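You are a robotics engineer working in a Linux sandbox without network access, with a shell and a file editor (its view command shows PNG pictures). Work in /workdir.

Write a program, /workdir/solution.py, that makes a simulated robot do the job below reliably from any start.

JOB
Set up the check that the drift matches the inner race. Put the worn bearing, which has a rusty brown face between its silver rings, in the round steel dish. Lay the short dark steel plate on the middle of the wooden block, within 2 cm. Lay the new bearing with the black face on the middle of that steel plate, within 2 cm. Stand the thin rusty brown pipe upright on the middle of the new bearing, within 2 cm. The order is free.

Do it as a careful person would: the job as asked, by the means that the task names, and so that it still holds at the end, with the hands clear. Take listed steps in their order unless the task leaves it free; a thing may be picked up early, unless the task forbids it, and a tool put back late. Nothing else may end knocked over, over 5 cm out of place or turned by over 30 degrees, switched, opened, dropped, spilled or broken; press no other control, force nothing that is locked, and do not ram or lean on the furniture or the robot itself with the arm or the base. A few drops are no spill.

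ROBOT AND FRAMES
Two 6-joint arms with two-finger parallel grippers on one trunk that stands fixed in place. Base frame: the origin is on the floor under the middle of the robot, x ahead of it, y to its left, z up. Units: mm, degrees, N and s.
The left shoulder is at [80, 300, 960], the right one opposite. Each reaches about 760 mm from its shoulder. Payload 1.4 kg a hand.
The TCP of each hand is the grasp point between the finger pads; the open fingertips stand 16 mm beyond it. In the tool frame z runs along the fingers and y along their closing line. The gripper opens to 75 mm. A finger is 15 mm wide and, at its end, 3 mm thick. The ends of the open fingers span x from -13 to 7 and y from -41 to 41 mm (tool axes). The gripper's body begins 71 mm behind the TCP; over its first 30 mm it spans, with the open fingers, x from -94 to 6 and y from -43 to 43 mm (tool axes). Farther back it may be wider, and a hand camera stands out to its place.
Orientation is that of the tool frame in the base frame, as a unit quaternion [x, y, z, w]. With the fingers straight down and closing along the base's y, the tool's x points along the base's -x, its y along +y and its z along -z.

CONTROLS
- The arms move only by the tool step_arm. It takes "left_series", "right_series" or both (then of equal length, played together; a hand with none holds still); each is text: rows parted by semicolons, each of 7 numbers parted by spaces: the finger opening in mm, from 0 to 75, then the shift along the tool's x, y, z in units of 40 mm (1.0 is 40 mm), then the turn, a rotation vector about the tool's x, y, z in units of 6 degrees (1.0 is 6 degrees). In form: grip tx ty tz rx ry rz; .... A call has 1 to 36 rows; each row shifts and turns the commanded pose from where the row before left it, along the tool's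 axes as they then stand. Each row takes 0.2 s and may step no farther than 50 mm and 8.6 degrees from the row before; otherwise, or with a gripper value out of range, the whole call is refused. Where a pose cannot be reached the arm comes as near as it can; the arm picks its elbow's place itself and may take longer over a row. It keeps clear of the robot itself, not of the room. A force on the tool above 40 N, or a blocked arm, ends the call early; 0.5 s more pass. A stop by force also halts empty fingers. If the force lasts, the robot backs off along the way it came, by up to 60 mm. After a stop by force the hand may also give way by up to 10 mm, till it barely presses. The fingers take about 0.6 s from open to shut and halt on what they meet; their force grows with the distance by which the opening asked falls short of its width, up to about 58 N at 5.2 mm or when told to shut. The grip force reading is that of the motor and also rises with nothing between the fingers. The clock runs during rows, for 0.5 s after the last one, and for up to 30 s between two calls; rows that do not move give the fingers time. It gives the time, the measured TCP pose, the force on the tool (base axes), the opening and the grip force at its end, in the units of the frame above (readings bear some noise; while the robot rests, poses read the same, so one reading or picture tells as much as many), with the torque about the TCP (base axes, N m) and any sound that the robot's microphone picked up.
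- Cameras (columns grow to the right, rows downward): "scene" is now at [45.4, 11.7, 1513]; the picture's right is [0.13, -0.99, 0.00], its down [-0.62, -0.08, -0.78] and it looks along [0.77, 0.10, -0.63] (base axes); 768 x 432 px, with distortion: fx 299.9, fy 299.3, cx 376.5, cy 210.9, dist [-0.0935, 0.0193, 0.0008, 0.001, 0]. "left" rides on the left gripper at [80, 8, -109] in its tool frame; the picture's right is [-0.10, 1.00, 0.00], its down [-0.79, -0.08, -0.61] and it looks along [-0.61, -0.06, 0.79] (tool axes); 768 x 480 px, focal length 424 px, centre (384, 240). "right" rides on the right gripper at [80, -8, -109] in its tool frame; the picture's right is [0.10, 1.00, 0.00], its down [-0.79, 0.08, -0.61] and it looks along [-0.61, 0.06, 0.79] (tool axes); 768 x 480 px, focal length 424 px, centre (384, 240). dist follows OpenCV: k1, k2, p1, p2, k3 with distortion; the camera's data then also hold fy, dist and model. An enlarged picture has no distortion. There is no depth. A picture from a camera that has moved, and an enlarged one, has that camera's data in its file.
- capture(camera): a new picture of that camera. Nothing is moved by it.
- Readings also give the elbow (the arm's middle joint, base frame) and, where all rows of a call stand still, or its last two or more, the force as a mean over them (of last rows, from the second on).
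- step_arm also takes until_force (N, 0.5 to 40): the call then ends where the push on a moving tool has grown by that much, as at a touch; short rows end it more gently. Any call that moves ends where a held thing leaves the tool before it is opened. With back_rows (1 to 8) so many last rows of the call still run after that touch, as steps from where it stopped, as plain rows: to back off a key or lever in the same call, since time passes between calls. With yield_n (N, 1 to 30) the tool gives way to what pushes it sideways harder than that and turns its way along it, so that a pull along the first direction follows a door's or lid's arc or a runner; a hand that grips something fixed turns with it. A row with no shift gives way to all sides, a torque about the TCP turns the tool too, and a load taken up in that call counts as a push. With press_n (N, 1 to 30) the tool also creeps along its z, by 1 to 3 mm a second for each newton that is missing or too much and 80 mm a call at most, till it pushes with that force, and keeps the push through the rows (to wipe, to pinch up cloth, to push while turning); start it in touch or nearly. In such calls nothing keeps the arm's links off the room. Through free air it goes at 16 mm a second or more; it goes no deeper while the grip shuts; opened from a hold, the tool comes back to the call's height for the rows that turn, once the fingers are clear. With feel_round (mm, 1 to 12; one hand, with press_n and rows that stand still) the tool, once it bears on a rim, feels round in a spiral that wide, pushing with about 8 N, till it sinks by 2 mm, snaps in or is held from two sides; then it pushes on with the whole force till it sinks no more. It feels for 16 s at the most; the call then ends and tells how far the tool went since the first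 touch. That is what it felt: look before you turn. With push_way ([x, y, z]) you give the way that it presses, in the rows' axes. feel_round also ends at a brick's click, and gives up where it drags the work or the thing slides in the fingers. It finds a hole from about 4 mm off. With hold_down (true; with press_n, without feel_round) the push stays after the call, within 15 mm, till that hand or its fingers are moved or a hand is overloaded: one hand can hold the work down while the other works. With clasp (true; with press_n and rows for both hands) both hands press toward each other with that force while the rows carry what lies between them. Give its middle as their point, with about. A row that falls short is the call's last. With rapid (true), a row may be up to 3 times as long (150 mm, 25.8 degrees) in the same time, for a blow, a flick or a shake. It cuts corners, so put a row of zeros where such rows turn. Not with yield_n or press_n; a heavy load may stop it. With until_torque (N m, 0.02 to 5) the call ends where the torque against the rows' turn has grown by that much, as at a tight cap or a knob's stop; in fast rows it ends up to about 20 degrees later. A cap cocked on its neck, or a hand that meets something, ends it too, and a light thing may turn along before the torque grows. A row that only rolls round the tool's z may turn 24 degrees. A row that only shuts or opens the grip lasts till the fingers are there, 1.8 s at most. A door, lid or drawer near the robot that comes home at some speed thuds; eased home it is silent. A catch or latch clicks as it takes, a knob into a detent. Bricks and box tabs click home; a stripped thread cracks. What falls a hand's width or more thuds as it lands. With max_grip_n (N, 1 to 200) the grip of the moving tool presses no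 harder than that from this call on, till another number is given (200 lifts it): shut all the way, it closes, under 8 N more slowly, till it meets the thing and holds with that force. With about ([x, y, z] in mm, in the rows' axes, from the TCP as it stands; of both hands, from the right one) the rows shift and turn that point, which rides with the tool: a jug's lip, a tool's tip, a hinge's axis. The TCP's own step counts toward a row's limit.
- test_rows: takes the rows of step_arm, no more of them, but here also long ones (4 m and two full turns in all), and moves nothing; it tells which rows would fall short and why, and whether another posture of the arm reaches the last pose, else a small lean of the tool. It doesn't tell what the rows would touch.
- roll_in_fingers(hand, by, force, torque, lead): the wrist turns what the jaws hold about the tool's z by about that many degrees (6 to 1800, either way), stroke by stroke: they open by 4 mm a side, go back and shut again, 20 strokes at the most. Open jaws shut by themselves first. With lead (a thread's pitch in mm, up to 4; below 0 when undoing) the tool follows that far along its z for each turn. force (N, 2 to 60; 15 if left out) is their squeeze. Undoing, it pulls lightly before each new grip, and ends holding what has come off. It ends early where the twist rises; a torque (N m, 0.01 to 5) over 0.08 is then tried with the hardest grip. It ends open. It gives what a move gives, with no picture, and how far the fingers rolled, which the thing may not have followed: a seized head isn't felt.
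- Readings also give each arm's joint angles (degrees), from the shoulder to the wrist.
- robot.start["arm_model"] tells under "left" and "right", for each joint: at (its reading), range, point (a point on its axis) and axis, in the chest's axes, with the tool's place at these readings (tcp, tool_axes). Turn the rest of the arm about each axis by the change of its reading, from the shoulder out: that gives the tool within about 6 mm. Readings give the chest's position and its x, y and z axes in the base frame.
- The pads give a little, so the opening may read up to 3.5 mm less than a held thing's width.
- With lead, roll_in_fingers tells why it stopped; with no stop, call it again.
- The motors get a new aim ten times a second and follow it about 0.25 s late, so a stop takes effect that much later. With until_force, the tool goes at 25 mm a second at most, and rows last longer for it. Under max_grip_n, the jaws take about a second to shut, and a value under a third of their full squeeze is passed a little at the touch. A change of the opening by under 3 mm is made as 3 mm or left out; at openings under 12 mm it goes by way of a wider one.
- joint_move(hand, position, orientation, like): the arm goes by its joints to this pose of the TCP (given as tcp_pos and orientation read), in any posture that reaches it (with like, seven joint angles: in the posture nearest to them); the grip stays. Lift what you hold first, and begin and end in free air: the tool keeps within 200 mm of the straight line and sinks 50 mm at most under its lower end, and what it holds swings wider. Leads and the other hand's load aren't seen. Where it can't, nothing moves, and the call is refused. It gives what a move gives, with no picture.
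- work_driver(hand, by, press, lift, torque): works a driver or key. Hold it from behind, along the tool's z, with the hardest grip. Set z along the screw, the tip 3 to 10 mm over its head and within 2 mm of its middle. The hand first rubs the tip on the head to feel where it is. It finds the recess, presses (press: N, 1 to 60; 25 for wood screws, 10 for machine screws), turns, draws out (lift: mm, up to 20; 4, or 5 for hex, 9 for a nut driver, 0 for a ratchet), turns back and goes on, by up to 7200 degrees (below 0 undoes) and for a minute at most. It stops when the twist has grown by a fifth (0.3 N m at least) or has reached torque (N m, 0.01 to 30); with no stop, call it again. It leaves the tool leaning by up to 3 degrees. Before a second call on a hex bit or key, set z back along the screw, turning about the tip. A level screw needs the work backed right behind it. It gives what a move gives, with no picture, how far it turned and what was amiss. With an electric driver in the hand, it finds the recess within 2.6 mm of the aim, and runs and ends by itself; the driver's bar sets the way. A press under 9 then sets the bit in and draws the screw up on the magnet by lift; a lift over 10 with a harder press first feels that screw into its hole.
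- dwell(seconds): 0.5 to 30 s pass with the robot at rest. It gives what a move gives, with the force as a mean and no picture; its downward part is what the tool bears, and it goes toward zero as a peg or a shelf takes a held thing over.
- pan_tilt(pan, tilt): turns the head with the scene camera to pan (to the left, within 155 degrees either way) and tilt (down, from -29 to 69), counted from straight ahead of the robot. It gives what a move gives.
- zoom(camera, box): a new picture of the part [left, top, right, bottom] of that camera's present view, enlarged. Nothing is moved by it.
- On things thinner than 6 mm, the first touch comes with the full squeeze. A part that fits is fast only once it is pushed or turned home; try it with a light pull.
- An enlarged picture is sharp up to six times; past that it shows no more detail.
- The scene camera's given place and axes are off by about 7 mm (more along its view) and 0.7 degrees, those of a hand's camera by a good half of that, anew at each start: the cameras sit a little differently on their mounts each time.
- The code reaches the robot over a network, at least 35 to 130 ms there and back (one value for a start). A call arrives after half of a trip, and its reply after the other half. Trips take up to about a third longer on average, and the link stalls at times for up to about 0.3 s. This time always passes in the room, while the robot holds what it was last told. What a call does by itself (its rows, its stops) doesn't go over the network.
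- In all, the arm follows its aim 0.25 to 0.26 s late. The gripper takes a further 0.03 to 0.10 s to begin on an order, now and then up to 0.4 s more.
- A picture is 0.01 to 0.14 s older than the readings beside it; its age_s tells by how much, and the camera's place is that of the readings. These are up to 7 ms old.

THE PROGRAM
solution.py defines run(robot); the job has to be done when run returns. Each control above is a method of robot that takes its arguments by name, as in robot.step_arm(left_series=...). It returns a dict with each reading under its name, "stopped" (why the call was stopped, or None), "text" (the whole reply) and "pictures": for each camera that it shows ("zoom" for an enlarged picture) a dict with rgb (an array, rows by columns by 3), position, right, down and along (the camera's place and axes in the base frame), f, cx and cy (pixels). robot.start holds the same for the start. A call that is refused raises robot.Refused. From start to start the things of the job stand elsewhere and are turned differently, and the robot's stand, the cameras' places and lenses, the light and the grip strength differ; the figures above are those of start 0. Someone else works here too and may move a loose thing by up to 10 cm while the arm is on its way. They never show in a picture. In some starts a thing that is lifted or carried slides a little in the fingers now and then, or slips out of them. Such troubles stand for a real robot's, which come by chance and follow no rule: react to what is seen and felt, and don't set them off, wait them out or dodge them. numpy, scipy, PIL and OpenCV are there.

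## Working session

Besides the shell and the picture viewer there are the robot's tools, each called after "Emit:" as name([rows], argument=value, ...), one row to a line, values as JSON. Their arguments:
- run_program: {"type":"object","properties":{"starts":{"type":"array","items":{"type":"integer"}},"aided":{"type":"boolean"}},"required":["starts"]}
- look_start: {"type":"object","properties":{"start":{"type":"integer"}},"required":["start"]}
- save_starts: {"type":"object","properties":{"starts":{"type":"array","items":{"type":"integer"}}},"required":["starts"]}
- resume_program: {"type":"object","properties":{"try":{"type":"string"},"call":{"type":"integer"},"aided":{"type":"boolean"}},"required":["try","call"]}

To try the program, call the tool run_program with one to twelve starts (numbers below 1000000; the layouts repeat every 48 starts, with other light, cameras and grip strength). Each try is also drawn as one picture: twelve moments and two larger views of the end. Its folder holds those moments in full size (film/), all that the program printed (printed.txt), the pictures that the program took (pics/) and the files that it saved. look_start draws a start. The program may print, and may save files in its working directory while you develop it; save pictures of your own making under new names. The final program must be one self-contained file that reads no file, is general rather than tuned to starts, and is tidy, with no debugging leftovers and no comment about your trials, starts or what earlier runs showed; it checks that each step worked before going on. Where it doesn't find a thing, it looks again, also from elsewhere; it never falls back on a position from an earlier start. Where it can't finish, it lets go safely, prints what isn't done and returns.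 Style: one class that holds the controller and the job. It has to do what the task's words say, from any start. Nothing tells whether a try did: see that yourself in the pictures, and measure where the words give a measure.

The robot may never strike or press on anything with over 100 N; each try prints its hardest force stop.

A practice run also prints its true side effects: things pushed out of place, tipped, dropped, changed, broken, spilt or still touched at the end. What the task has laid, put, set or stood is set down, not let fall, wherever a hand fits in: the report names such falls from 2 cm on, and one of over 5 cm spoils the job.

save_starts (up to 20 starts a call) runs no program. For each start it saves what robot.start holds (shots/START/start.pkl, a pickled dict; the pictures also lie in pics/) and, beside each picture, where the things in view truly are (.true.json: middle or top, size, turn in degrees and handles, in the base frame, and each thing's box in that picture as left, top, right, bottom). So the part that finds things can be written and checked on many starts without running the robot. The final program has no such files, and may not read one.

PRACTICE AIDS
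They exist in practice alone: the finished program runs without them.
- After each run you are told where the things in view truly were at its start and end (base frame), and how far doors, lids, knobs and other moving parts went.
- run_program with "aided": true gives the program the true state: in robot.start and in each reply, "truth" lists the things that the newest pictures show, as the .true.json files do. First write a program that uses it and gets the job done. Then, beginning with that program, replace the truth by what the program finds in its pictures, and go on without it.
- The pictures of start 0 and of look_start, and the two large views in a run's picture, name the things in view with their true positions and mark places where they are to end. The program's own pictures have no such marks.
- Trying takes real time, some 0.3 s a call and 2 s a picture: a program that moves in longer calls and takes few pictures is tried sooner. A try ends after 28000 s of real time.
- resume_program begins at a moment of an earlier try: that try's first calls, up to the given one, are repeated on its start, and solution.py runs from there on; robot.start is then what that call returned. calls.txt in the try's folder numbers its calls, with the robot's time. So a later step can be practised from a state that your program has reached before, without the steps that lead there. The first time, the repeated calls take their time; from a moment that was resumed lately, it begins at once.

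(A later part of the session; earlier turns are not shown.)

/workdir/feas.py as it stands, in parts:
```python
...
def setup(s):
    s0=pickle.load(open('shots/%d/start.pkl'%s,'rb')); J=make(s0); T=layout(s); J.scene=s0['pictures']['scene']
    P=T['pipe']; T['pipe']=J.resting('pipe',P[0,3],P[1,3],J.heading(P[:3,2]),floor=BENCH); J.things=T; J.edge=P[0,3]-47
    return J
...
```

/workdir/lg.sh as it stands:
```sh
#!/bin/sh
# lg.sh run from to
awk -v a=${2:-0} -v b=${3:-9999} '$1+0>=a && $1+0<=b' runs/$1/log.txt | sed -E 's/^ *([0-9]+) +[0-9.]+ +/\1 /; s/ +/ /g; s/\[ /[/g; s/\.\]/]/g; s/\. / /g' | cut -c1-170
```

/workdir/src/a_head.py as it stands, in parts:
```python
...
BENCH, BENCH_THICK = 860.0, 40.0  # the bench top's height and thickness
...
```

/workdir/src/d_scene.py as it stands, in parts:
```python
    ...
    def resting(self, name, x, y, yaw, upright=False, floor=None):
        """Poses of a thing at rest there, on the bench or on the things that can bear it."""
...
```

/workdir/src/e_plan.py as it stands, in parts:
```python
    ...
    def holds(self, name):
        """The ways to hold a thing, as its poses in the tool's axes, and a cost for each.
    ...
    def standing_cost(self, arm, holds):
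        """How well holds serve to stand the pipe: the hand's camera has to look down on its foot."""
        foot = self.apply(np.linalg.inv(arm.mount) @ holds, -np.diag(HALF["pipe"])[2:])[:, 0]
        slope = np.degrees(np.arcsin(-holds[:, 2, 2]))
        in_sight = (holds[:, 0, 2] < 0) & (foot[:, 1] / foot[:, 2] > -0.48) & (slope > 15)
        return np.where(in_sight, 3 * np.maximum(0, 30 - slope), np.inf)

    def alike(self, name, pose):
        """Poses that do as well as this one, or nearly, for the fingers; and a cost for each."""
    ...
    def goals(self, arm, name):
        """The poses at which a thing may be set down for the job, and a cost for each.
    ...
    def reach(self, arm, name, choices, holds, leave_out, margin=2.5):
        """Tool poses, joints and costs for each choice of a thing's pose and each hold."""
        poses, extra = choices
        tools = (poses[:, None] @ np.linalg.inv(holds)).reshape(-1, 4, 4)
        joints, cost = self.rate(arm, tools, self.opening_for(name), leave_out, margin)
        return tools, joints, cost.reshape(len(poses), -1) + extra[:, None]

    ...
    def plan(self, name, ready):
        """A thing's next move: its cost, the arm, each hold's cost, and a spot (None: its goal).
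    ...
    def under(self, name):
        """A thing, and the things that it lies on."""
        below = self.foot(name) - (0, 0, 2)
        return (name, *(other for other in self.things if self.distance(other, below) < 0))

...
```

Emit:
run_program(starts=[6,15,18,21,30,39], aided=true)

```text
start 6: the program ran to its end; ended at 350 s after 202 calls; force stops 0; side effects: none; picture: runs/018_start6/film.png
truly, at the start (base frame, mm): worn bearing middle [699.0, 203.0, 866.0], turned 59.0 degrees; short press plate middle [544.0, -1.0, 866.0], turned -90.0 degrees; hardwood block top [670.0, 75.0, 898.0], turned -90.0 degrees; new bearing middle [622.0, 215.0, 866.0], turned 4.0 degrees; steel drift pipe middle [574.0, -176.0, 872.0], turned -85.0 degrees; new bearing inner race middle [622.0, 215.0, 866.0], turned to 0.0 degrees (shut 0.0, open 360.0); steel parts dish middle [639.0, 399.0, 881.0], turned -77.0 degrees; worn bearing inner race middle [699.0, 203.0, 866.0], turned to 0.0 degrees (shut 0.0, open 360.0); hardwood block middle [670.0, 75.0, 879.0], turned -90.0 degrees
truly, at the end (base frame, mm): worn bearing middle [640.0, 402.0, 880.0], turned 79.0 degrees; dish top [639.0, 399.0, 874.0], turned -77.0 degrees; short press plate middle [673.0, 73.0, 904.0], turned -20.0 degrees; hardwood block top [670.0, 75.0, 898.0], turned -90.0 degrees; new bearing middle [672.0, 73.0, 916.0], turned -6.0 degrees; steel drift pipe middle [674.0, 75.0, 990.0], turned 45.0 degrees; worn bearing inner race middle [640.0, 402.0, 880.0], turned to 0.0 degrees (shut 0.0, open 360.0); steel parts dish middle [639.0, 399.0, 881.0], turned -77.0 degrees
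truly, parts that move: new bearing inner race turns from 0 (shut) to 360 (open) degrees: 0 at the start, 0 to 0 on the way, -0 at the end; worn bearing inner race turns from 0 (shut) to 360 (open) degrees: 0 at the start, 0 to 0 on the way, 0 at the end; shaft seal box lid turns from 0 (shut) to 150 (open) degrees: -0 at the start, -0 to -0 on the way, -0 at the end; repair kit box lid turns from 0 (shut) to 150 (open) degrees: -0 at the start, -0 to -0 on the way, -0 at the end; front puller jaw turns from -6 (shut) to 28 (open) degrees: -0.3 at the start, -0.3 to -0.3 on the way, -0.3 at the end
Not done: the pipe isn't seen in its place on the new.

start 15: the program ran to its end; ended at 353 s after 195 calls; force stops 0; side effects: none; picture: runs/018_start15/film.png
truly, at the start (base frame, mm): worn bearing middle [699.0, 10.0, 866.0], turned 38.0 degrees; dish top [653.0, 251.0, 874.0], turned -96.0 degrees; short press plate middle [551.0, -74.0, 866.0], turned -90.0 degrees; hardwood block top [644.0, -100.0, 898.0], turned -90.0 degrees; new bearing middle [609.0, 3.0, 866.0], turned -23.0 degrees; steel drift pipe middle [574.0, -276.0, 872.0], turned -85.0 degrees; steel parts dish middle [653.0, 251.0, 881.0], turned -96.0 degrees; hardwood block middle [644.0, -100.0, 879.0], turned -90.0 degrees; new bearing inner race middle [609.0, 3.0, 866.0], turned to 0.0 degrees (shut 0.0, open 360.0); long nut driver middle [798.0, 387.0, 871.0], turned -90.0 degrees; worn bearing inner race middle [699.0, 10.0, 866.0], turned to 0.0 degrees (shut 0.0, open 360.0)
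truly, at the end (base frame, mm): worn bearing middle [663.0, 252.0, 880.0], turned 61.0 degrees; dish top [653.0, 251.0, 874.0], turned -96.0 degrees; short press plate middle [644.0, -100.0, 904.0], turned -160.0 degrees; hardwood block top [644.0, -100.0, 898.0], turned -90.0 degrees; new bearing middle [643.0, -99.0, 916.0], turned -2.0 degrees; steel drift pipe middle [645.0, -97.0, 990.0], turned 28.0 degrees; steel parts dish middle [653.0, 251.0, 881.0], turned -96.0 degrees; worn bearing inner race middle [663.0, 252.0, 880.0], turned to 0.3 degrees (shut 0.0, open 360.0)
truly, parts that move: new bearing inner race turns from 0 (shut) to 360 (open) degrees: 0 at the start, 0 to 0 on the way, -0 at the end; worn bearing inner race turns from 0 (shut) to 360 (open) degrees: 0 at the start, 0 to 0.3 on the way, 0.3 at the end

start 18: the program ran to its end; ended at 328 s after 172 calls; force stops 0; side effects: none; picture: runs/018_start18/film.png
truly, at the start (base frame, mm): worn bearing middle [562.0, 54.0, 866.0], turned -110.0 degrees; dish top [497.0, 278.0, 874.0], turned -131.0 degrees; short press plate middle [442.0, -102.0, 866.0], turned -90.0 degrees; hardwood block top [520.0, -80.0, 898.0], turned -90.0 degrees; new bearing middle [459.0, 29.0, 866.0], turned 23.0 degrees; steel drift pipe middle [424.0, -226.0, 872.0], turned -85.0 degrees; steel parts dish middle [497.0, 278.0, 881.0], turned -131.0 degrees; hardwood block middle [520.0, -80.0, 879.0], turned -90.0 degrees; new bearing inner race middle [459.0, 29.0, 866.0], turned to 0.0 degrees (shut 0.0, open 360.0); worn bearing inner race middle [562.0, 54.0, 866.0], turned to 0.0 degrees (shut 0.0, open 360.0); pump seal plate middle [778.0, -295.0, 894.0], turned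 -105.0 degrees; long nut driver middle [648.0, 437.0, 871.0], turned -90.0 degrees; chrome cap nut middle [807.0, -208.0, 868.0], turned -80.0 degrees; earth lug middle [812.0, -223.0, 866.0], turned -75.0 degrees
truly, at the end (base frame, mm): worn bearing middle [497.0, 280.0, 880.0], turned -90.0 degrees; dish top [497.0, 278.0, 874.0], turned -131.0 degrees; short press plate middle [522.0, -81.0, 904.0], turned -160.0 degrees; hardwood block top [520.0, -80.0, 898.0], turned -90.0 degrees; new bearing middle [522.0, -81.0, 916.0], turned 14.0 degrees; steel drift pipe middle [523.0, -83.0, 990.0], turned 51.0 degrees; worn bearing inner race middle [497.0, 280.0, 880.0], turned to -0.0 degrees (shut 0.0, open 360.0); steel parts dish middle [497.0, 278.0, 881.0], turned -131.0 degrees; long nut driver middle [648.0, 437.0, 871.0], turned -90.0 degrees; housing screw middle [615.0, -690.0, 864.0], turned -10.0 degrees; housing screw middle [623.0, -725.0, 864.0], turned -1.0 degrees; housing screw middle [615.0, -760.0, 864.0], turned 8.0 degrees; housing screw middle [623.0, -795.0, 864.0], turned 17.0 degrees
truly, parts that move: new bearing inner race turns from 0 (shut) to 360 (open) degrees: 0 at the start, -0.1 to 0 on the way, -0.1 at the end; worn bearing inner race turns from 0 (shut) to 360 (open) degrees: 0 at the start, 0 to 0 on the way, -0 at the end; repair kit box lid turns from 0 (shut) to 150 (open) degrees: -0 at the start, -0 to -0 on the way, -0 at the end; front puller jaw turns from -6 (shut) to 28 (open) degrees: -0.3 at the start, -0.3 to -0.3 on the way, -0.3 at the end

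start 21: the program ran to its end; ended at 562 s after 321 calls; force stops 0; side effects: none; picture: runs/018_start21/film.png
truly, at the start (base frame, mm): worn bearing middle [712.0, 115.0, 866.0], turned -85.0 degrees; dish top [651.0, 295.0, 874.0], turned -122.0 degrees; short press plate middle [585.0, 8.0, 866.0], turned -90.0 degrees; hardwood block top [670.0, -6.0, 898.0], turned -90.0 degrees; new bearing middle [603.0, 94.0, 866.0], turned -149.0 degrees; steel drift pipe middle [574.0, -226.0, 872.0], turned -85.0 degrees; steel parts dish middle [651.0, 295.0, 881.0], turned -122.0 degrees; new bearing inner race middle [603.0, 94.0, 866.0], turned to 0.0 degrees (shut 0.0, open 360.0); worn bearing inner race middle [712.0, 115.0, 866.0], turned to 0.0 degrees (shut 0.0, open 360.0); hardwood block middle [670.0, -6.0, 879.0], turned -90.0 degrees; long nut driver middle [798.0, 437.0, 871.0], turned -90.0 degrees
truly, at the end (base frame, mm): worn bearing middle [658.0, 296.0, 880.0], turned -74.0 degrees; dish top [651.0, 295.0, 874.0], turned -122.0 degrees; short press plate middle [669.0, -8.0, 904.0], turned -30.0 degrees; hardwood block top [670.0, -6.0, 898.0], turned -90.0 degrees; new bearing middle [663.0, -3.0, 916.0], turned -148.0 degrees; steel drift pipe middle [590.0, -324.0, 873.0], turned -129.0 degrees; steel parts dish middle [651.0, 295.0, 881.0], turned -122.0 degrees; worn bearing inner race middle [658.0, 296.0, 880.0], turned to 0.0 degrees (shut 0.0, open 360.0)
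truly, parts that move: new bearing inner race turns from 0 (shut) to 360 (open) degrees: 0 at the start, 0 to 0 on the way, 0 at the end; worn bearing inner race turns from 0 (shut) to 360 (open) degrees: 0 at the start, 0 to 0 on the way, 0 at the end; repair kit box lid turns from 0 (shut) to 150 (open) degrees: -0 at the start, -0 to -0 on the way, -0 at the end; shaft seal box lid turns from 0 (shut) to 150 (open) degrees: -0 at the start, -0 to -0 on the way, -0 at the end; bearing box lid turns from 0 (shut) to 150 (open) degrees: -0 at the start, -0 to -0 on the way, -0 at the end; front puller jaw turns from -6 (shut) to 28 (open) degrees: -0.3 at the start, -0.3 to -0.3 on the way, -0.3 at the end; upper puller jaw turns from -6 (shut) to 28 (open) degrees: 21 at the start, 21 to 21 on the way, 21 at the end; puller spindle slides from -60 (shut) to 2 (open) mm: 0 at the start, 0 to 0 on the way, 0 at the end
Looking again: the right hand has no way to go on with the pipe.
Looking again: the pipe isn't seen where it was.
Looking again: the right arm was stopped: stopped in row 12 (right hand): the held thing left the tool; the commanded pose is now the measured one.
Not done: the pipe isn't seen in its place on the new.

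start 30: the program ran to its end; ended at 351 s after 184 calls; force stops 0; side effects: none; picture: runs/018_start30/film.png
truly, at the start (base frame, mm): worn bearing middle [586.0, 78.0, 866.0], turned 113.0 degrees; dish top [533.0, 232.0, 874.0], turned 86.0 degrees; short press plate middle [464.0, -67.0, 866.0], turned -90.0 degrees; hardwood block top [561.0, -50.0, 898.0], turned -90.0 degrees; new bearing middle [495.0, 101.0, 866.0], turned -59.0 degrees; steel drift pipe middle [424.0, -226.0, 872.0], turned -85.0 degrees; steel parts dish middle [533.0, 232.0, 881.0], turned 86.0 degrees; new bearing inner race middle [495.0, 101.0, 866.0], turned to 0.0 degrees (shut 0.0, open 360.0); worn bearing inner race middle [586.0, 78.0, 866.0], turned to 0.0 degrees (shut 0.0, open 360.0); hardwood block middle [561.0, -50.0, 879.0], turned -90.0 degrees; long nut driver middle [648.0, 437.0, 871.0], turned -90.0 degrees; pump seal plate middle [778.0, -295.0, 894.0], turned -105.0 degrees; chrome cap nut middle [807.0, -208.0, 868.0], turned -80.0 degrees; earth lug middle [812.0, -223.0, 866.0], turned -75.0 degrees
truly, at the end (base frame, mm): worn bearing middle [539.0, 235.0, 880.0], turned 121.0 degrees; dish top [533.0, 232.0, 874.0], turned 86.0 degrees; short press plate middle [562.0, -50.0, 904.0], turned -160.0 degrees; hardwood block top [561.0, -50.0, 898.0], turned -90.0 degrees; new bearing middle [564.0, -51.0, 916.0], turned -78.0 degrees; steel drift pipe middle [566.0, -50.0, 990.0], turned 38.0 degrees; long nut driver middle [648.0, 437.0, 871.0], turned -90.0 degrees; worn bearing inner race middle [539.0, 235.0, 880.0], turned to 0.0 degrees (shut 0.0, open 360.0); steel parts dish middle [533.0, 232.0, 881.0], turned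 86.0 degrees; housing screw middle [615.0, -690.0, 864.0], turned -10.0 degrees; housing screw middle [623.0, -725.0, 864.0], turned -1.0 degrees; housing screw middle [615.0, -760.0, 864.0], turned 8.0 degrees; housing screw middle [623.0, -795.0, 864.0], turned 17.0 degrees; rubber mallet middle [750.0, 720.0, 889.0], turned -86.0 degrees
truly, parts that move: new bearing inner race turns from 0 (shut) to 360 (open) degrees: 0 at the start, -1.1 to 0 on the way, -1.1 at the end; worn bearing inner race turns from 0 (shut) to 360 (open) degrees: 0 at the start, 0 to 0 on the way, 0 at the end; repair kit box lid turns from 0 (shut) to 150 (open) degrees: -0 at the start, -0 to -0 on the way, -0 at the end; bearing box lid turns from 0 (shut) to 150 (open) degrees: -0 at the start, -0 to -0 on the way, -0 at the end; shaft seal box lid turns from 0 (shut) to 150 (open) degrees: -0 at the start, -0 to -0 on the way, -0 at the end
Looking again: the plate isn't seen where it was.

start 39: the program ran to its end; ended at 667 s after 332 calls; force stops 0; side effects: none; picture: runs/018_start39/film.png
truly, at the start (base frame, mm): worn bearing middle [717.0, -58.0, 866.0], turned -23.0 degrees; dish top [655.0, 77.0, 874.0], turned -83.0 degrees; short press plate middle [546.0, -110.0, 866.0], turned -90.0 degrees; hardwood block top [670.0, -158.0, 898.0], turned -90.0 degrees; new bearing middle [615.0, -56.0, 866.0], turned -69.0 degrees; steel drift pipe middle [574.0, -276.0, 872.0], turned -85.0 degrees; hardwood block middle [670.0, -158.0, 879.0], turned -90.0 degrees; new bearing inner race middle [615.0, -56.0, 866.0], turned to 0.0 degrees (shut 0.0, open 360.0); steel parts dish middle [655.0, 77.0, 881.0], turned -83.0 degrees; worn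 bearing inner race middle [717.0, -58.0, 866.0], turned to 0.0 degrees (shut 0.0, open 360.0); long nut driver middle [798.0, 387.0, 871.0], turned -90.0 degrees
truly, at the end (base frame, mm): worn bearing middle [657.0, 80.0, 880.0], turned 11.0 degrees; dish top [655.0, 77.0, 874.0], turned -83.0 degrees; short press plate middle [672.0, -160.0, 904.0], turned -159.0 degrees; hardwood block top [670.0, -158.0, 898.0], turned -90.0 degrees; new bearing middle [671.0, -168.0, 916.0], turned -79.0 degrees; steel drift pipe middle [639.0, -27.0, 873.0], turned 119.0 degrees
truly, parts that move: new bearing inner race turns from 0 (shut) to 360 (open) degrees: 0 at the start, -0.7 to 0 on the way, -0.7 at the end; worn bearing inner race turns from 0 (shut) to 360 (open) degrees: 0 at the start, -7.8 to 0 on the way, -7.8 at the end; repair kit box lid turns from 0 (shut) to 150 (open) degrees: -0 at the start, -0 to -0 on the way, -0 at the end; shaft seal box lid turns from 0 (shut) to 150 (open) degrees: -0 at the start, -0 to -0 on the way, -0 at the end; front puller jaw turns from -6 (shut) to 28 (open) degrees: -0.3 at the start, -0.3 to -0.3 on the way, -0.3 at the end; upper puller jaw turns from -6 (shut) to 28 (open) degrees: 21 at the start, 21 to 21 on the way, 21 at the end; puller spindle slides from -60 (shut) to 2 (open) mm: 0 at the start, 0 to 0 on the way, 0 at the end
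Looking again: the worn isn't seen where it was.
Looking again: the worn isn't seen where it was.
Looking again: the pipe isn't seen where it was.
Looking again: the pipe isn't seen where it was.
Looking again: the pipe isn't seen where it was.
Looking again: the pipe isn't seen where it was.
Looking again: the pipe isn't seen where it was.
Looking again: the pipe isn't seen where it was.
Looking again: the pipe isn't seen where it was.
Not done: the pipe isn't seen in its place on the new.
```

```bash
cd /workdir && ./lg.sh 018_start21 100 330 | grep -vE "touch|hold |closing|hover" | cut -c1-150; echo; ./lg.sh 018_start6 170 210 | grep -vE "touch"| cut -c1-170
```

```text
104 located block 0.49 tw [-3 0.2 1.3] sh [-4.3 -3.7 -1.3] q [28 38 68 14 94 5]
108 located block 0.53 tw [-2.2 0.5 1.6] sh [-4.2 -5.3 -2.6] q [27 56 48 16 93 5]
114 released thing [669.5 -11.4 917.9] z [-5.3 1.8 57 ] F [-1.4, 0.0, -0.7]
119 survey edge 529.0 block 0.71 [671 -11 879] dish 0.57 [647 292 881] plate 0.76 [671 -13 904] new 0.64 [664 -8 916] worn 0.57 [655 293 880] pipe 0.5
119 MOVE pipe right 24 ('via', array([579., -200]), np.float64(-100.0))
121 located pipe 0.53 tw [1.8 -1.3 1.2] sh [-4 -7.2 7.4] q [8 20 96 25 90 2]
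124 located pipe 0.56 tw [1.8 -1.5 1.2] sh [-4.5 -7.5 5.9] q [8 30 92 15 90 1]
139 released thing [587.1 -194.8 880.4] z [-9.2 -56.5 -1.5] F [-5.7, -0.6, 5.0]
145 survey edge 529.0 block 0.72 [671 -11 879] dish 0.57 [647 291 881] plate 0.76 [671 -13 904] new 0.64 [664 -8 916] worn 0.56 [655 293 880] pipe 0.5
145 MOVE pipe right 8 goal
147 located pipe 0.64 tw [-1.1 -1.3 -0 ] sh [-1 -7.3 7.6] q [6 46 61 56 63 106]
152 located pipe 0.47 tw [-1 -1.9 -0.6] sh [-1.5 -5.9 6.5] q [1 56 52 58 60 100]
169 located block 0.53 tw [1.7 -0.6 0.2] sh [-7.7 -5.8 8.1] q [25 37 64 35 88 -3]
175 located new 0.64 tw [0.6 -2.1 0.6] sh [-11.3 -3.8 3.6] q [27 62 28 34 94 4]
175 PRINT Looking again: the right hand has no way to go on with the pipe.
179 survey edge 529.0 block 0.72 [671 -11 879] dish 0.57 [647 291 881] plate 0.76 [671 -13 904] new 0.64 [664 -8 916] worn 0.53 [655 293 880] pipe 0.5
179 still holding pipe
184 released thing [593.9 -300.4 879.2] z [-10.5 -56.3 0.3] F [0.7, -0.5, 6.0]
190 survey edge 529.0 block 0.72 [671 -11 879] dish 0.57 [647 292 881] plate 0.76 [671 -13 904] new 0.64 [664 -8 916] worn 0.56 [655 293 880] pipe 0.5
190 MOVE pipe right 8 goal
192 located pipe 0.24 tw [-1.1 -1.3 -0 ] sh [-1 -7.3 7.6] q [-7 45 62 62 61 95]
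192 PRINT Looking again: the pipe isn't seen where it was.
197 survey edge 529.0 block 0.72 [671 -11 879] dish 0.57 [647 292 881] plate 0.76 [671 -13 904] new 0.65 [664 -8 916] worn 0.54 [655 293 880] pipe 0.5
197 MOVE pipe right 36 goal
199 located pipe 0.59 tw [0.1 -0.8 -1.5] sh [-0.8 -11.9 4.1] q [-14 47 55 69 67 75]
203 located pipe 0.56 tw [0.3 -1.5 -1.8] sh [0.2 -7.6 3.8] q [-16 57 44 70 67 74]
218 PRINT Looking again: the right arm was stopped: stopped in row 12 (right hand): the held thing left the tool; the commanded pose is now the measur
224 survey edge 529.0 block 0.71 [671 -11 879] dish 0.57 [647 291 881] plate 0.76 [671 -13 904] new 0.65 [664 -8 916] worn 0.55 [655 293 880] pipe 0.4
224 MOVE pipe right 13 ('DRAG', array([-69.3, -40 , 0 ]))
226 located pipe 0.56 tw [-2.1 0.4 -1.2] sh [-1.4 -13.2 8.6] q [5 41 64 26 89 -1]
231 located pipe 0.50 tw [-1.8 0.4 -1.2] sh [-6.7 -7.3 7 ] q [7 53 55 19 94 3]
243 survey edge 529.0 block 0.71 [671 -11 879] dish 0.57 [647 292 881] plate 0.76 [671 -13 904] new 0.64 [664 -8 916] worn 0.56 [655 293 880] pipe 0.4
243 MOVE pipe right 10 ('DRAG', array([-52., -30., 0]))
245 located pipe 0.54 tw [-2.3 -0.1 -1.2] sh [-2.3 -14.6 8.6] q [4 39 65 33 88 -1]
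249 located pipe 0.51 tw [-0.8 -0.6 -0.9] sh [-5.2 -7 6.8] q [6 51 54 27 94 3]
264 survey edge 529.0 block 0.72 [671 -10 879] dish 0.57 [647 291 881] plate 0.76 [671 -13 904] new 0.65 [664 -8 916] worn 0.55 [655 293 880] pipe 0.4
264 MOVE pipe right 6 ('DRAG', array([-30., 0., 0]))
266 located pipe 0.47 tw [-1.5 -1.4 -0.6] sh [-5.9 -12.2 9.8] q [2 22 97 8 88 -1]
272 located pipe 0.45 tw [-1.2 -1.4 -0.5] sh [-7.8 -7.9 7.4] q [4 35 88 0 93 2]
284 survey edge 529.0 block 0.72 [671 -11 879] dish 0.57 [647 292 881] plate 0.76 [671 -13 904] new 0.64 [664 -8 916] worn 0.55 [655 293 880] pipe 0.5
284 MOVE pipe right 6 ('DRAG', array([-30., 0., 0]))
286 located pipe 0.46 tw [-4.3 -0.3 -0.5] sh [-6.3 -21.9 11 ] q [1 19 101 7 88 0]
291 located pipe 0.40 tw [-3.5 -0.7 -0.5] sh [-11.6 -12.2 8.6] q [5 32 94 -4 98 3]
303 survey edge 529.0 block 0.72 [671 -11 879] dish 0.58 [646 291 881] plate 0.76 [671 -13 904] new 0.64 [664 -8 916] worn 0.53 [655 293 880] pipe 0.5
303 MOVE pipe right 6 ('DRAG', array([-15., -26., 0]))
305 located pipe 0.53 tw [0.6 -1.3 0.1] sh [-1.5 -11.5 6.8] q [0 37 60 53 88 0]
309 located pipe 0.58 tw [1.6 -1.7 0.7] sh [-1.9 -7.8 4.2] q [1 48 50 49 90 1]
321 survey edge 529.0 block 0.72 [671 -11 879] dish 0.57 [647 291 881] plate 0.76 [671 -13 904] new 0.64 [664 -8 916] worn 0.55 [655 293 880] pipe 0.4
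321 PRINT Not done: the pipe isn't seen in its place on the new.
321 end real 807

171 hold pipe 0.62 step [-2 0.1 0.3 0.4 -0.6 0.1] at [-33.9 0.4 -1.5] gap 23.6 TRUE [672 74 999] y44 t3.0
171 located new 0.68 tw [2.1 3.5 1.3] sh [22.1 -7.2 -18.9] q [32 55 54 -4 89 0]
171 stands foot [0.6 1.3 9.4] tilt [-0.6 -0.7] q [32 55 54 -4 89 0] TRUE [672 74 999] y44 t3.0 TRUE [672 73 916] y-6 t0.0
177 hold pipe 0.66 step [0.4 -0.1 0.7 -0.1 0.4 0.2] at [-32.5 0.3 -1 ] gap 23.6 TRUE [669 74 1007] y44 t3.0
177 located new 0.63 tw [2.5 1.5 1.8] sh [13.6 -12.1 -20.4] q [31 54 55 -4 89 0]
181 hover err [-2.4 -1 12.3] [0.7 -1.2 0 ] F [-14.9, -9.4, -4.5] q [31 58 46 2 88 -1]
183 hold pipe 0.54 step [-0.7 0.1 -1.7 -0 -0.5 -0 ] at [-33.4 0.4 -3 ] gap 23.6 TRUE [680 79 991] y45 t6.0
183 located new 0.53 tw [2.9 1.7 1 ] sh [16.7 -8.4 -18.4] q [31 60 44 3 88 -1]
183 stands foot [3.2 3.7 2.4] tilt [-0.6 0.7] q [31 60 44 3 88 -1] TRUE [680 79 991] y45 t6.0 TRUE [672 73 916] y-6 t0.0
184 released thing [698.4 72.9 1000.6] z [-2.6 -0.5 57.2] F [0.9, 1.1, -0.2]
191 survey edge 548.0 block 0.74 [689 69 879] dish 0.49 [654 396 881] plate 0.74 [693 68 904] new 0.54 [692 68 916] worn 0.48 [658 398 880] pipe 0.27 MISSING
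193 located worn 0.60 tw [1.7 -0.8 -3.6] sh [3.3 4.9 18.2] q [-9 20 52 81 90 -3]
195 located block 0.57 tw [-0.6 -1.1 -3.5] sh [10 -7.4 5.4] q [28 39 29 85 92 -3]
198 located block 0.14 tw [2.6 2.7 1.1] sh [12.4 -13.2 -3.1] q [-8 12 62 74 88 0]
200 located block 0.49 tw [1.9 4 1 ] sh [16.1 -15 -0.2] q [28 38 23 84 88 0]
202 survey edge 548.0 block 0.74 [689 70 879] dish 0.49 [654 396 881] plate 0.74 [693 68 904] new 0.54 [692 68 916] worn 0.48 [658 398 880] pipe 0.39 [647 85 911]
202 PRINT Not done: the pipe isn't seen in its place on the new.
202 end real 473
```

```bash
cd /workdir && ./lg.sh 018_start39 75 250 | grep -vE "touch|hold |hover" | cut -c1-150; ls runs/018_start39 | tail -30 | tr '\n' ' '
```

```text
77 released thing [655.7 -174.8 916.2] z [-0.1 0.1 57.3] F [-3.4, -0.8, 0.3]
83 survey edge 511.0 block 0.72 [650 -172 879] dish 0.51 [635 64 881] plate 0.70 [653 -174 904] new 0.60 [655 -177 916] worn 0.65 [696 -73 866] pipe 0
83 MOVE worn right 16 ('DRAG', array([-80., 0., 0]))
85 located worn 0.56 tw [-0.5 0.7 1.4] sh [-24.2 -20.1 -3.5] q [22 48 60 17 92 -29]
88 located worn 0.31 tw [-0.5 0.7 1.4] sh [-24.2 -20.1 -3.5] q [23 65 37 19 93 -30]
88 PRINT Looking again: the worn isn't seen where it was.
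94 survey edge 511.0 block 0.72 [650 -172 879] dish 0.51 [635 63 881] plate 0.73 [653 -174 904] new 0.61 [655 -176 916] worn 0.64 [696 -73 866] pipe 0
94 MOVE worn right 16 ('DRAG', array([-80., 0., 0]))
96 located worn 0.57 tw [-2 -0.1 1.6] sh [-23.3 -23.8 -3.8] q [22 48 59 17 92 -29]
100 located worn 0.28 tw [-2 -0.1 1.6] sh [-23.3 -23.8 -3.8] q [24 66 36 20 96 -29]
100 PRINT Looking again: the worn isn't seen where it was.
106 survey edge 511.0 block 0.73 [650 -172 879] dish 0.51 [635 64 881] plate 0.73 [653 -174 904] new 0.61 [655 -177 916] worn 0.65 [696 -73 866] pipe 
106 MOVE worn right 16 ('DRAG', array([-80., 0., 0]))
108 located worn 0.55 tw [-2.2 0 1.5] sh [-22.7 -23.1 -3.3] q [22 48 58 17 92 -29]
112 located worn 0.35 tw [-3.4 -0.2 1.7] sh [-22.9 -25.5 -4.5] q [24 65 37 19 96 -29]
116 closing err [-0.7 0.3 1.4] [-0 -0 -0] F [-4.4, -2.7, 1.3] q [25 67 37 19 97 -29]
117 closing err [-43.7 12.3 3 ] [2.4 -11.8 2.3] F [8.2, 3.0, 8.4] q [28 51 79 -18 100 -31]
124 survey edge 511.0 block 0.73 [650 -172 879] dish 0.51 [635 64 881] plate 0.72 [653 -174 904] new 0.60 [655 -176 916] worn 0.65 [681 -69 866] pipe 
124 MOVE worn right 12 ('DRAG', array([-45., 0., 0]))
126 located worn 0.51 tw [-1.8 -0.9 1.4] sh [-23.2 -24 -2.8] q [22 45 67 12 92 -43]
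130 located worn 0.53 tw [-1.7 -0.3 1 ] sh [-21.7 -23.6 -4.4] q [26 58 51 13 97 -43]
136 closing err [-0.6 1.4 5.2] [0.2 -0.1 -0 ] F [4.9, 3.4, 1.6] q [26 60 52 12 96 -43]
137 closing err [-19 3.3 -6.6] [3.1 -7.8 -0.7] F [7.1, 1.4, 3.1] q [27 53 74 -12 98 -42]
144 survey edge 511.0 block 0.73 [650 -172 879] dish 0.51 [635 63 881] plate 0.72 [653 -174 904] new 0.60 [655 -176 916] worn 0.66 [653 -68 866] pipe 
144 MOVE worn right 31 ('via', array([561., -50]), np.float64(0.0))
146 located worn 0.63 tw [-1.7 1.4 0.8] sh [-24 -20.6 -3.4] q [28 49 55 29 112 18]
150 located worn 0.52 tw [-0.8 0.9 1.1] sh [-21.7 -18.6 -5.7] q [27 62 40 26 113 17]
160 closing err [0.7 0.9 -2.3] [-0.3 0.3 0.1] F [-1.1, -1.4, 5.2] q [27 64 42 26 112 16]
170 released thing [563.5 -45.2 865.8] z [-1 -0.6 57.3] F [-3.5, -1.1, 5.7]
176 survey edge 511.0 block 0.73 [650 -172 879] dish 0.51 [635 64 881] plate 0.73 [653 -174 904] new 0.60 [655 -177 916] worn 0.70 [558 -51 866] pipe 
176 MOVE worn left 6 goal
178 located worn 0.75 tw [-0.2 -1.4 0.9] sh [-27 -12.6 6.1] q [34 42 63 35 93 4]
181 located worn 0.68 tw [0.6 -1.5 0.9] sh [-27.4 -13.8 4.8] q [33 55 50 31 92 3]
187 closing err [-1 0.3 0.7] [-0.1 0.4 -0.2] F [0.2, 0.0, 7.6] q [33 58 50 33 92 3]
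193 located dish 0.60 tw [1.9 -2.8 0.5] sh [-26.3 -13.7 4.7] q [20 42 60 35 91 2]
201 released thing [639.8 64 880.7] z [-5.6 2 57 ] F [-6.0, 2.4, 2.2]
207 survey edge 511.0 block 0.73 [650 -172 879] dish 0.58 [635 63 881] plate 0.72 [653 -174 904] new 0.60 [655 -176 916] worn 0.60 [637 66 880] pipe 0
207 MOVE pipe right 30 ('via', array([596., -350]), np.float64(-120.0))
209 located pipe 0.56 tw [-1.8 1.4 2.4] sh [-24.5 -17.5 3.6] q [3 17 101 23 90 -2]
214 located pipe 0.47 tw [-1.9 1.3 2.1] sh [-23.8 -18 -0.4] q [4 27 97 11 92 -3]
218 closing err [-1 0.7 -2.5] [-0 0.5 0.4] F [-10.8, -1.2, 6.2] q [4 31 97 12 91 -3]
227 released thing [602.4 -355.8 876.9] z [-28.9 -49.4 -1.8] F [0.0, 0.0, -0.4]
233 survey edge 511.0 block 0.72 [650 -172 879] dish 0.57 [635 63 881] plate 0.73 [653 -174 904] new 0.60 [655 -176 916] worn 0.60 [637 66 880] pipe 0
233 MOVE pipe right 10 goal
235 located pipe 0.68 tw [1.4 0.6 1.9] sh [-18.1 -21.6 8.2] q [-8 56 40 68 66 111]
239 located pipe 0.67 tw [1.5 0.8 1.8] sh [-18.3 -20.1 6.6] q [-12 61 41 64 62 108]
245 closing err [1 0.6 -1.1] [2 -0.4 0 ] F [-9.7, 0.9, 3.9] q [-13 64 42 63 61 108]
d286_survey1.jpg d288_loc_pipe.jpg d293_survey0.jpg d293_survey1.jpg d295_loc_pipe.jpg d300_survey0.jpg d300_survey1.jpg d302_loc_worn.jpg d304_loc_dish.jpg d307_loc_new.jpg d309_loc_dish.jpg d311_survey0.jpg d311_survey1.jpg d311_survey2.jpg d311_survey3.jpg d313_loc_pipe.jpg d318_survey0.jpg d318_survey1.jpg d320_loc_pipe.jpg d325_survey0.jpg d325_survey1.jpg d327_loc_pipe.jpg d332_survey0.jpg d332_survey1.jpg film film.png log.txt pics printed.txt solution.py 
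```

```bash
cd /workdir && ./lg.sh 018_start39 245 335 | grep -vE "touch|hover" | sed -E 's/survey edge.*pipe/survey pipe/' | cut -c1-150; grep -E "^ *(25[0-9]|26[0-9]) .*survey" runs/018_start39/log.txt | sed -E 's/.*pipe/pipe/'; echo;  ./lg.sh 018_start21 190 226 | sed -E 's/survey edge.*pipe/survey pipe/' | cut -c1-150; grep -E "survey" runs/018_start21/log.txt | sed -E 's/ +[0-9.]+ survey.*pipe/ pipe/' | tail -11 | tr '\n' ';'; ls runs/018_start39 | grep -E "d2[4-8]" | tr '\n' ' '
```

```text
245 closing err [1 0.6 -1.1] [2 -0.4 0 ] F [-9.7, 0.9, 3.9] q [-13 64 42 63 61 108]
250 hold pipe 0.58 step [2.1 0.7 0.5 -0.5 -5.3 0.2] at [-24.5 0.7 -8.7] gap 23.5 TRUE [621 -341 905] y-47 t87.0
253 hold pipe 0.59 step [-3.2 -0.2 7.6 -0.4 4.9 0.3] at [-27.9 0.5 -1.2] gap 23.5 TRUE [577 -177 1016] y20 t8.0
253 located block 0.66 tw [-1.3 1 1.6] sh [-26 -18.9 0.3] q [15 23 85 24 93 1]
259 hold pipe 0.61 step [-0.4 0.2 0.8 0.2 -0.4 -0.1] at [-28.3 0.6 -0.3] gap 23.5 TRUE [669 -164 1001] y18 t5.0
259 located new 0.63 tw [-1.5 -0.1 1 ] sh [-27.4 -21.1 -3.6] q [15 38 73 8 96 0]
263 hold pipe 0.56 step [0.6 -0 -1.1 0.6 -1.9 0.4] at [-27.5 0.5 -1.9] gap 23.5 TRUE [672 -163 990] y17 t2.0
263 located new 0.52 tw [-1.6 0.7 1 ] sh [-25 -20.1 -4 ] q [15 41 70 11 96 1]
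263 stands foot [1.3 0.2 0.1] tilt [-0.4 -0.1] q [15 41 70 11 96 1] TRUE [672 -163 990] y17 t2.0 TRUE [674 -162 916] y-80 t0.0
264 released thing [660.1 -175.5 994.4] z [-1.7 -0.6 57.3] F [-3.7, -1.6, -1.1]
271 survey pipe 0.39 [720 -194 928]
271 MOVE pipe right 26 goal
273 located pipe 0.05 tw [-1.7 1.4 0.8] sh [-24 -20.6 -3.4] q [18 49 55 18 115 12]
273 PRINT Looking again: the pipe isn't seen where it was.
279 survey pipe 0.36 [596 -55 873]
279 MOVE pipe right 39 ('via', array([596., -350]), np.float64(-120.0))
281 located pipe 0.24 tw [-1.4 0.3 1.3] sh [-27.4 -17.8 0.5] q [24 38 69 32 86 -8]
281 PRINT Looking again: the pipe isn't seen where it was.
286 survey pipe 0.35 [597 -55 873]
286 MOVE pipe right 39 ('via', array([596., -350]), np.float64(-120.0))
288 located pipe 0.31 tw [-1.4 0.3 1.3] sh [-27.4 -17.8 0.5] q [24 40 67 33 86 -8]
288 PRINT Looking again: the pipe isn't seen where it was.
293 survey pipe 0.37 [598 -54 873]
293 MOVE pipe right 43 ('via', array([596., -350]), np.float64(-120.0))
295 located pipe 0.26 tw [-1.4 0.3 1.3] sh [-27.4 -17.8 0.5] q [24 40 67 33 87 -8]
295 PRINT Looking again: the pipe isn't seen where it was.
300 survey pipe 0.31 MISSING
302 located worn 0.63 tw [0.3 -0.8 1.1] sh [-24.7 -6.8 16.8] q [-10 22 49 84 91 0]
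304 located dish 0.50 tw [0.9 -1.8 2.4] sh [-12.9 -12.2 1 ] q [10 33 32 88 90 -1]
307 located new 0.63 tw [-1.9 0.7 2.1] sh [-26.9 -16.8 6.2] q [-5 15 59 76 94 2]
309 located dish 0.47 tw [-1.1 3.6 1 ] sh [-20.2 -16.4 19.9] q [29 41 22 88 92 -1]
311 survey pipe 0.36 [596 -55 873]
311 MOVE pipe right 46 ('via', array([596., -350]), np.float64(-120.0))
313 located pipe 0.27 tw [-1.4 0.3 1.3] sh [-27.4 -17.8 0.5] q [24 39 68 32 87 -8]
313 PRINT Looking again: the pipe isn't seen where it was.
318 survey pipe 0.36 [596 -55 873]
318 MOVE pipe right 48 ('via', array([596., -350]), np.float64(-120.0))
320 located pipe 0.28 tw [-1.4 0.3 1.3] sh [-27.4 -17.8 0.5] q [24 39 67 32 86 -8]
320 PRINT Looking again: the pipe isn't seen where it was.
325 survey pipe 0.37 [595 -55 873]
325 MOVE pipe right 61 ('via', array([596., -350]), np.float64(-120.0))
327 located pipe 0.29 tw [-1.4 0.3 1.3] sh [-27.4 -17.8 0.5] q [24 39 68 33 86 -8]
327 PRINT Looking again: the pipe isn't seen where it was.
332 survey pipe 0.37 [595 -56 873]
332 PRINT Not done: the pipe isn't seen in its place on the new.
332 end real 943

190 survey pipe 0.54 [589 -304 873]
190 MOVE pipe right 8 goal
192 located pipe 0.24 tw [-1.1 -1.3 -0 ] sh [-1 -7.3 7.6] q [-7 45 62 62 61 95]
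192 PRINT Looking again: the pipe isn't seen where it was.
197 survey pipe 0.50 [581 -380 873]
197 MOVE pipe right 36 goal
199 located pipe 0.59 tw [0.1 -0.8 -1.5] sh [-0.8 -11.9 4.1] q [-14 47 55 69 67 75]
203 located pipe 0.56 tw [0.3 -1.5 -1.8] sh [0.2 -7.6 3.8] q [-16 57 44 70 67 74]
211 touch asked 18 gone 0.4 above 14.4 thing [582 -351.1 885.3] z [11.9 20.4] Fz 13.5
212 touch asked 17 gone 1.3 above 13.1 thing [581.7 -352.1 884 ] z [11.8 21.8] Fz 17.1
212 closing err [1.6 -0.5 5.1] [2.6 -0.5 -0.7] F [-5.5, -0.9, 17.1] q [-17 62 42 71 63 74]
217 hold pipe 0.54 step [0.4 0.6 1.9 -0.3 -4.7 -0.4] at [-27.4 0.6 -3.4] gap 23.8 TRUE [572 -371 882] y39 t82.0
218 PRINT Looking again: the right arm was stopped: stopped in row 12 (right hand): the held thing left the tool; the commanded pose is now the measur
224 survey pipe 0.49 [711 -243 873]
224 MOVE pipe right 13 ('DRAG', array([-69.3, -40 , 0 ]))
226 located pipe 0.56 tw [-2.1 0.4 -1.2] sh [-1.4 -13.2 8.6] q [5 41 64 26 89 -1]
119 pipe 0.51 [ 573 -234  873];145 pipe 0.55 [ 593 -201  873];179 pipe 0.55 MISSING;190 pipe 0.54 [ 589 -304  873];197 pipe 0.50 [ 581 -380  873];224 pipe 0.49 [ 711 -243  873];243 pipe 0.49 [ 688 -258  873];264 pipe 0.47 [ 650 -284  873];284 pipe 0.53 [ 636 -294  873];303 pipe 0.52 [ 620 -303  873];321 pipe 0.48 [ 591 -332  873];d250_hold_pipe.jpg d253_hold_pipe.jpg d253_loc_block.jpg d259_hold_pipe.jpg d259_loc_new.jpg d263_hold_pipe.jpg d263_loc_new.jpg d271_survey0.jpg d271_survey1.jpg d273_loc_pipe.jpg d279_survey0.jpg d279_survey1.jpg d281_loc_pipe.jpg d286_survey0.jpg d286_survey1.jpg d288_loc_pipe.jpg 
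```

```bash
cd /workdir && R=runs/018_start6; ls $R | grep -E "d(19|20)" | tr '\n' ' '; ls $R/pics | tail -22 | grep png | tr '\n' ' '; cat mont.py
```

```text
d191_survey0.jpg d191_survey1.jpg d193_loc_worn.jpg d195_loc_block.jpg d198_loc_block.jpg d200_loc_block.jpg d202_survey0.jpg d202_survey1.jpg d202_survey2.jpg d202_survey3.jpg 203_right.png 210_right.png 216_right.png 223_zoom.png 224_zoom.png 225_zoom.png 227_left.png 230_left.png 233_right.png 235_right.png 238_zoom.png import sys
from PIL import Image
out=sys.argv[1]; cols=int(sys.argv[2]); sc=float(sys.argv[3]); fs=sys.argv[4:]
from PIL import ImageDraw
ims=[Image.open(f).convert('RGB') for f in fs]
ims=[m.resize((int(m.width*sc),int(m.height*sc)),Image.LANCZOS) if sc!=1 else m for m in ims]
w=max(m.width for m in ims); h=max(m.height for m in ims)
W=Image.new('RGB',(w*cols,h*((len(ims)+cols-1)//cols)))
for i,m in enumerate(ims):
    ImageDraw.Draw(m).text((2,2),'/'.join(fs[i].replace('/pics','').split('/')[-2:]),fill=(255,255,0))
    W.paste(m,((i%cols)*w,(i//cols)*h))
W.save(out)
```

```bash
cd /workdir && python3 mont.py v/a.jpg 2 0.85 runs/018_start6/d191_survey1.jpg runs/018_start6/pics/225_zoom.png runs/018_start39/d271_survey0.jpg runs/018_start39/d279_survey0.jpg runs/018_start39/d281_loc_pipe.jpg runs/018_start39/d273_loc_pipe.jpg
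```

```text
(no output)
```

View /workdir/v/a.jpg

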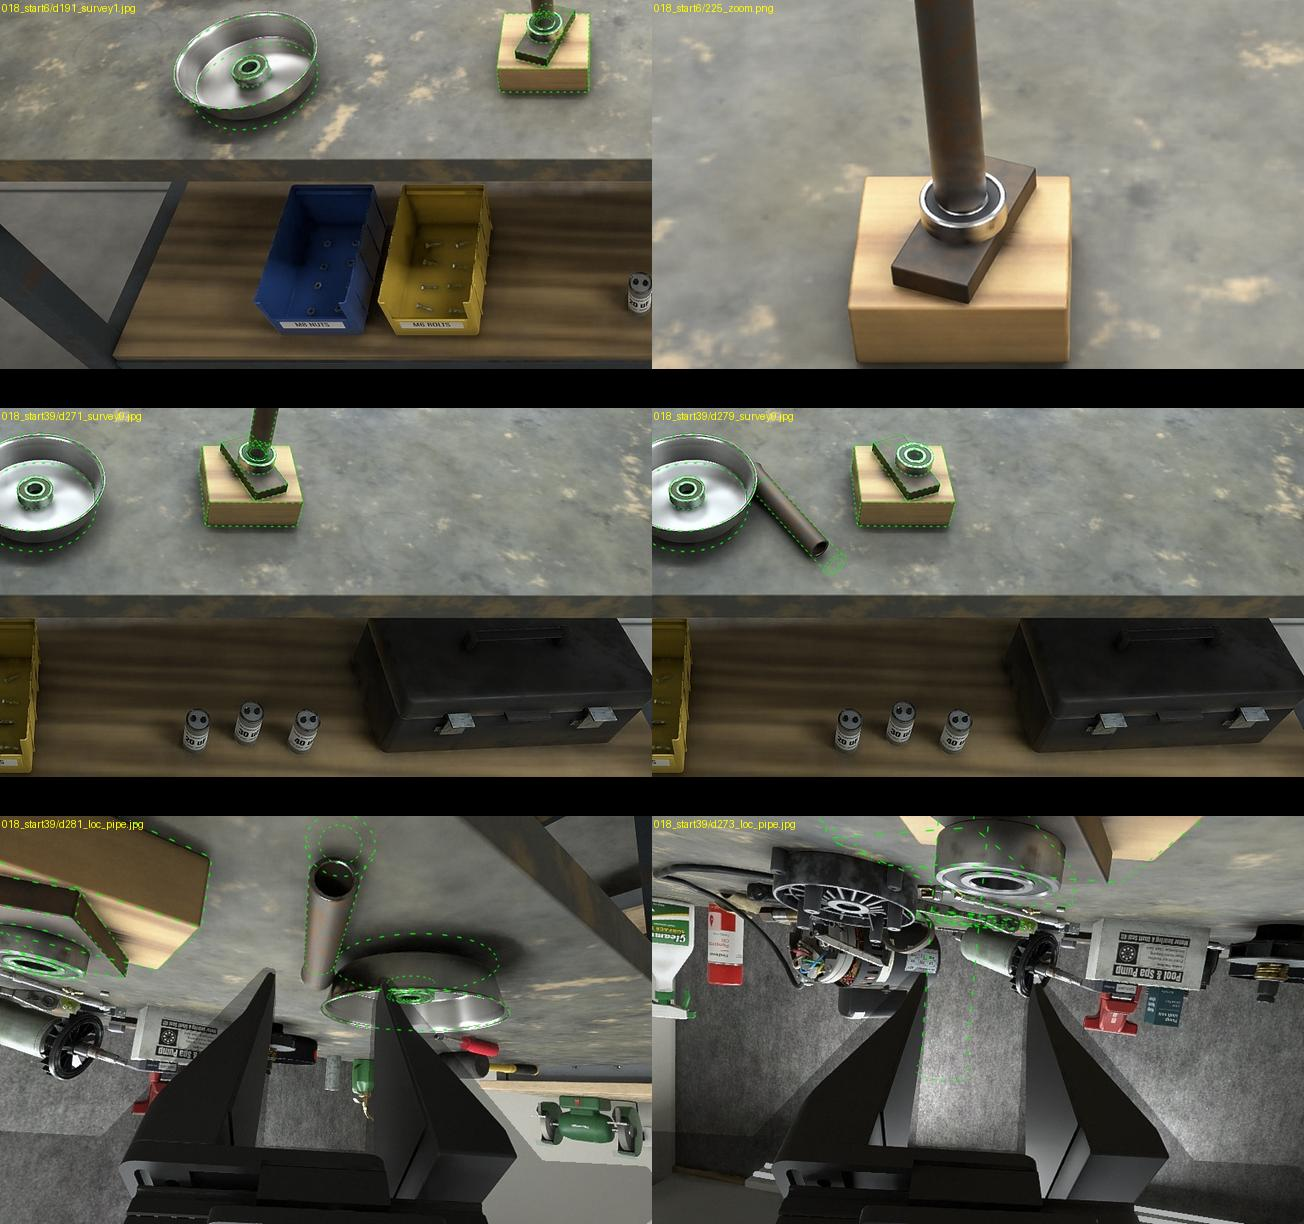

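```bash
cd /workdir && R=runs/018_start21; python3 mont.py v/a.jpg 2 0.75 $R/d203_loc_pipe.jpg $R/d217_hold_pipe.jpg $R/d175_loc_new.jpg $R/d321_survey0.jpg; cat > t1.py <<'E'
from feas import *
J=setup(21); J.edge=529
J.things['block'][:2,3]=671,-11; J.things['dish'][:2,3]=647,291
J.things['plate']=J.resting('plate',671.,-13.,-30.); J.things['new']=J.resting('new',664.,-8.,0.); J.things['worn']=J.resting('worn',655.,293.,0.)
a=J.arms[1]
for tw,sh in (([1.8,-1.3,1.2],[-4,-7.2,7.4]),([-1.5,-1.4,-.6],[-5.9,-12.2,9.8]),([-4.3,-.3,-.5],[-6.3,-21.9,11])):
  a.twist=Rotation.from_rotvec(tw,degrees=True).as_matrix(); a.shift=np.array(sh)
  for x,y,h in ((620,-303,141),(620,-303,-39),(591,-332,141),(591,-332,-39)):
    J.things['pipe']=J.resting('pipe',float(x),float(y),float(h),floor=BENCH)
    H,e=J.holds('pipe')
    take=J.reach(a,'pipe',J.alike('pipe',J.things['pipe']),H,J.under('pipe'))[2].min(0)
    give=J.reach(a,'pipe',J.goals(a,'pipe'),H,('pipe','new'))[2].min(0)+J.standing_cost(a,H)
    print(x,y,h,take.min(),np.sort(give)[:3],J.plan('pipe',True).cost)
E
python3 t1.py
```

```text
620 -303 141 1.198145026729885 [ 0.2 27.2  inf] 27.963078874278843
620 -303 -39 1.1981450267298848 [ 0.2 27.2  inf] inf
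591 -332 141 1.0401623743549806 [ 0.2 27.2  inf] 25.037553781851894
591 -332 -39 0.9460480129290143 [ 0.2 27.2  inf] inf
620 -303 141 1.5075395189809242 [ 0.1 27.1  inf] 28.382618346985787
620 -303 -39 1.4265288625070194 [ 0.1 27.1  inf] inf
591 -332 141 1.2164483269470263 [ 0.1 27.1  inf] 27.83016776451574
591 -332 -39 1.099314115912438 [ 0.1 27.1  inf] inf
620 -303 141 1.7517830267469403 [ 0.1 27.1  inf] 29.80641414562244
620 -303 -39 1.580193339892137 [ 0.1 27.1  inf] 47.67569348021225
591 -332 141 1.4285773848445609 [ 0.1 27.1  inf] 30.171661927535343
591 -332 -39 1.2465113648178052 [ 0.1 27.1  inf] 46.849139611795195
```

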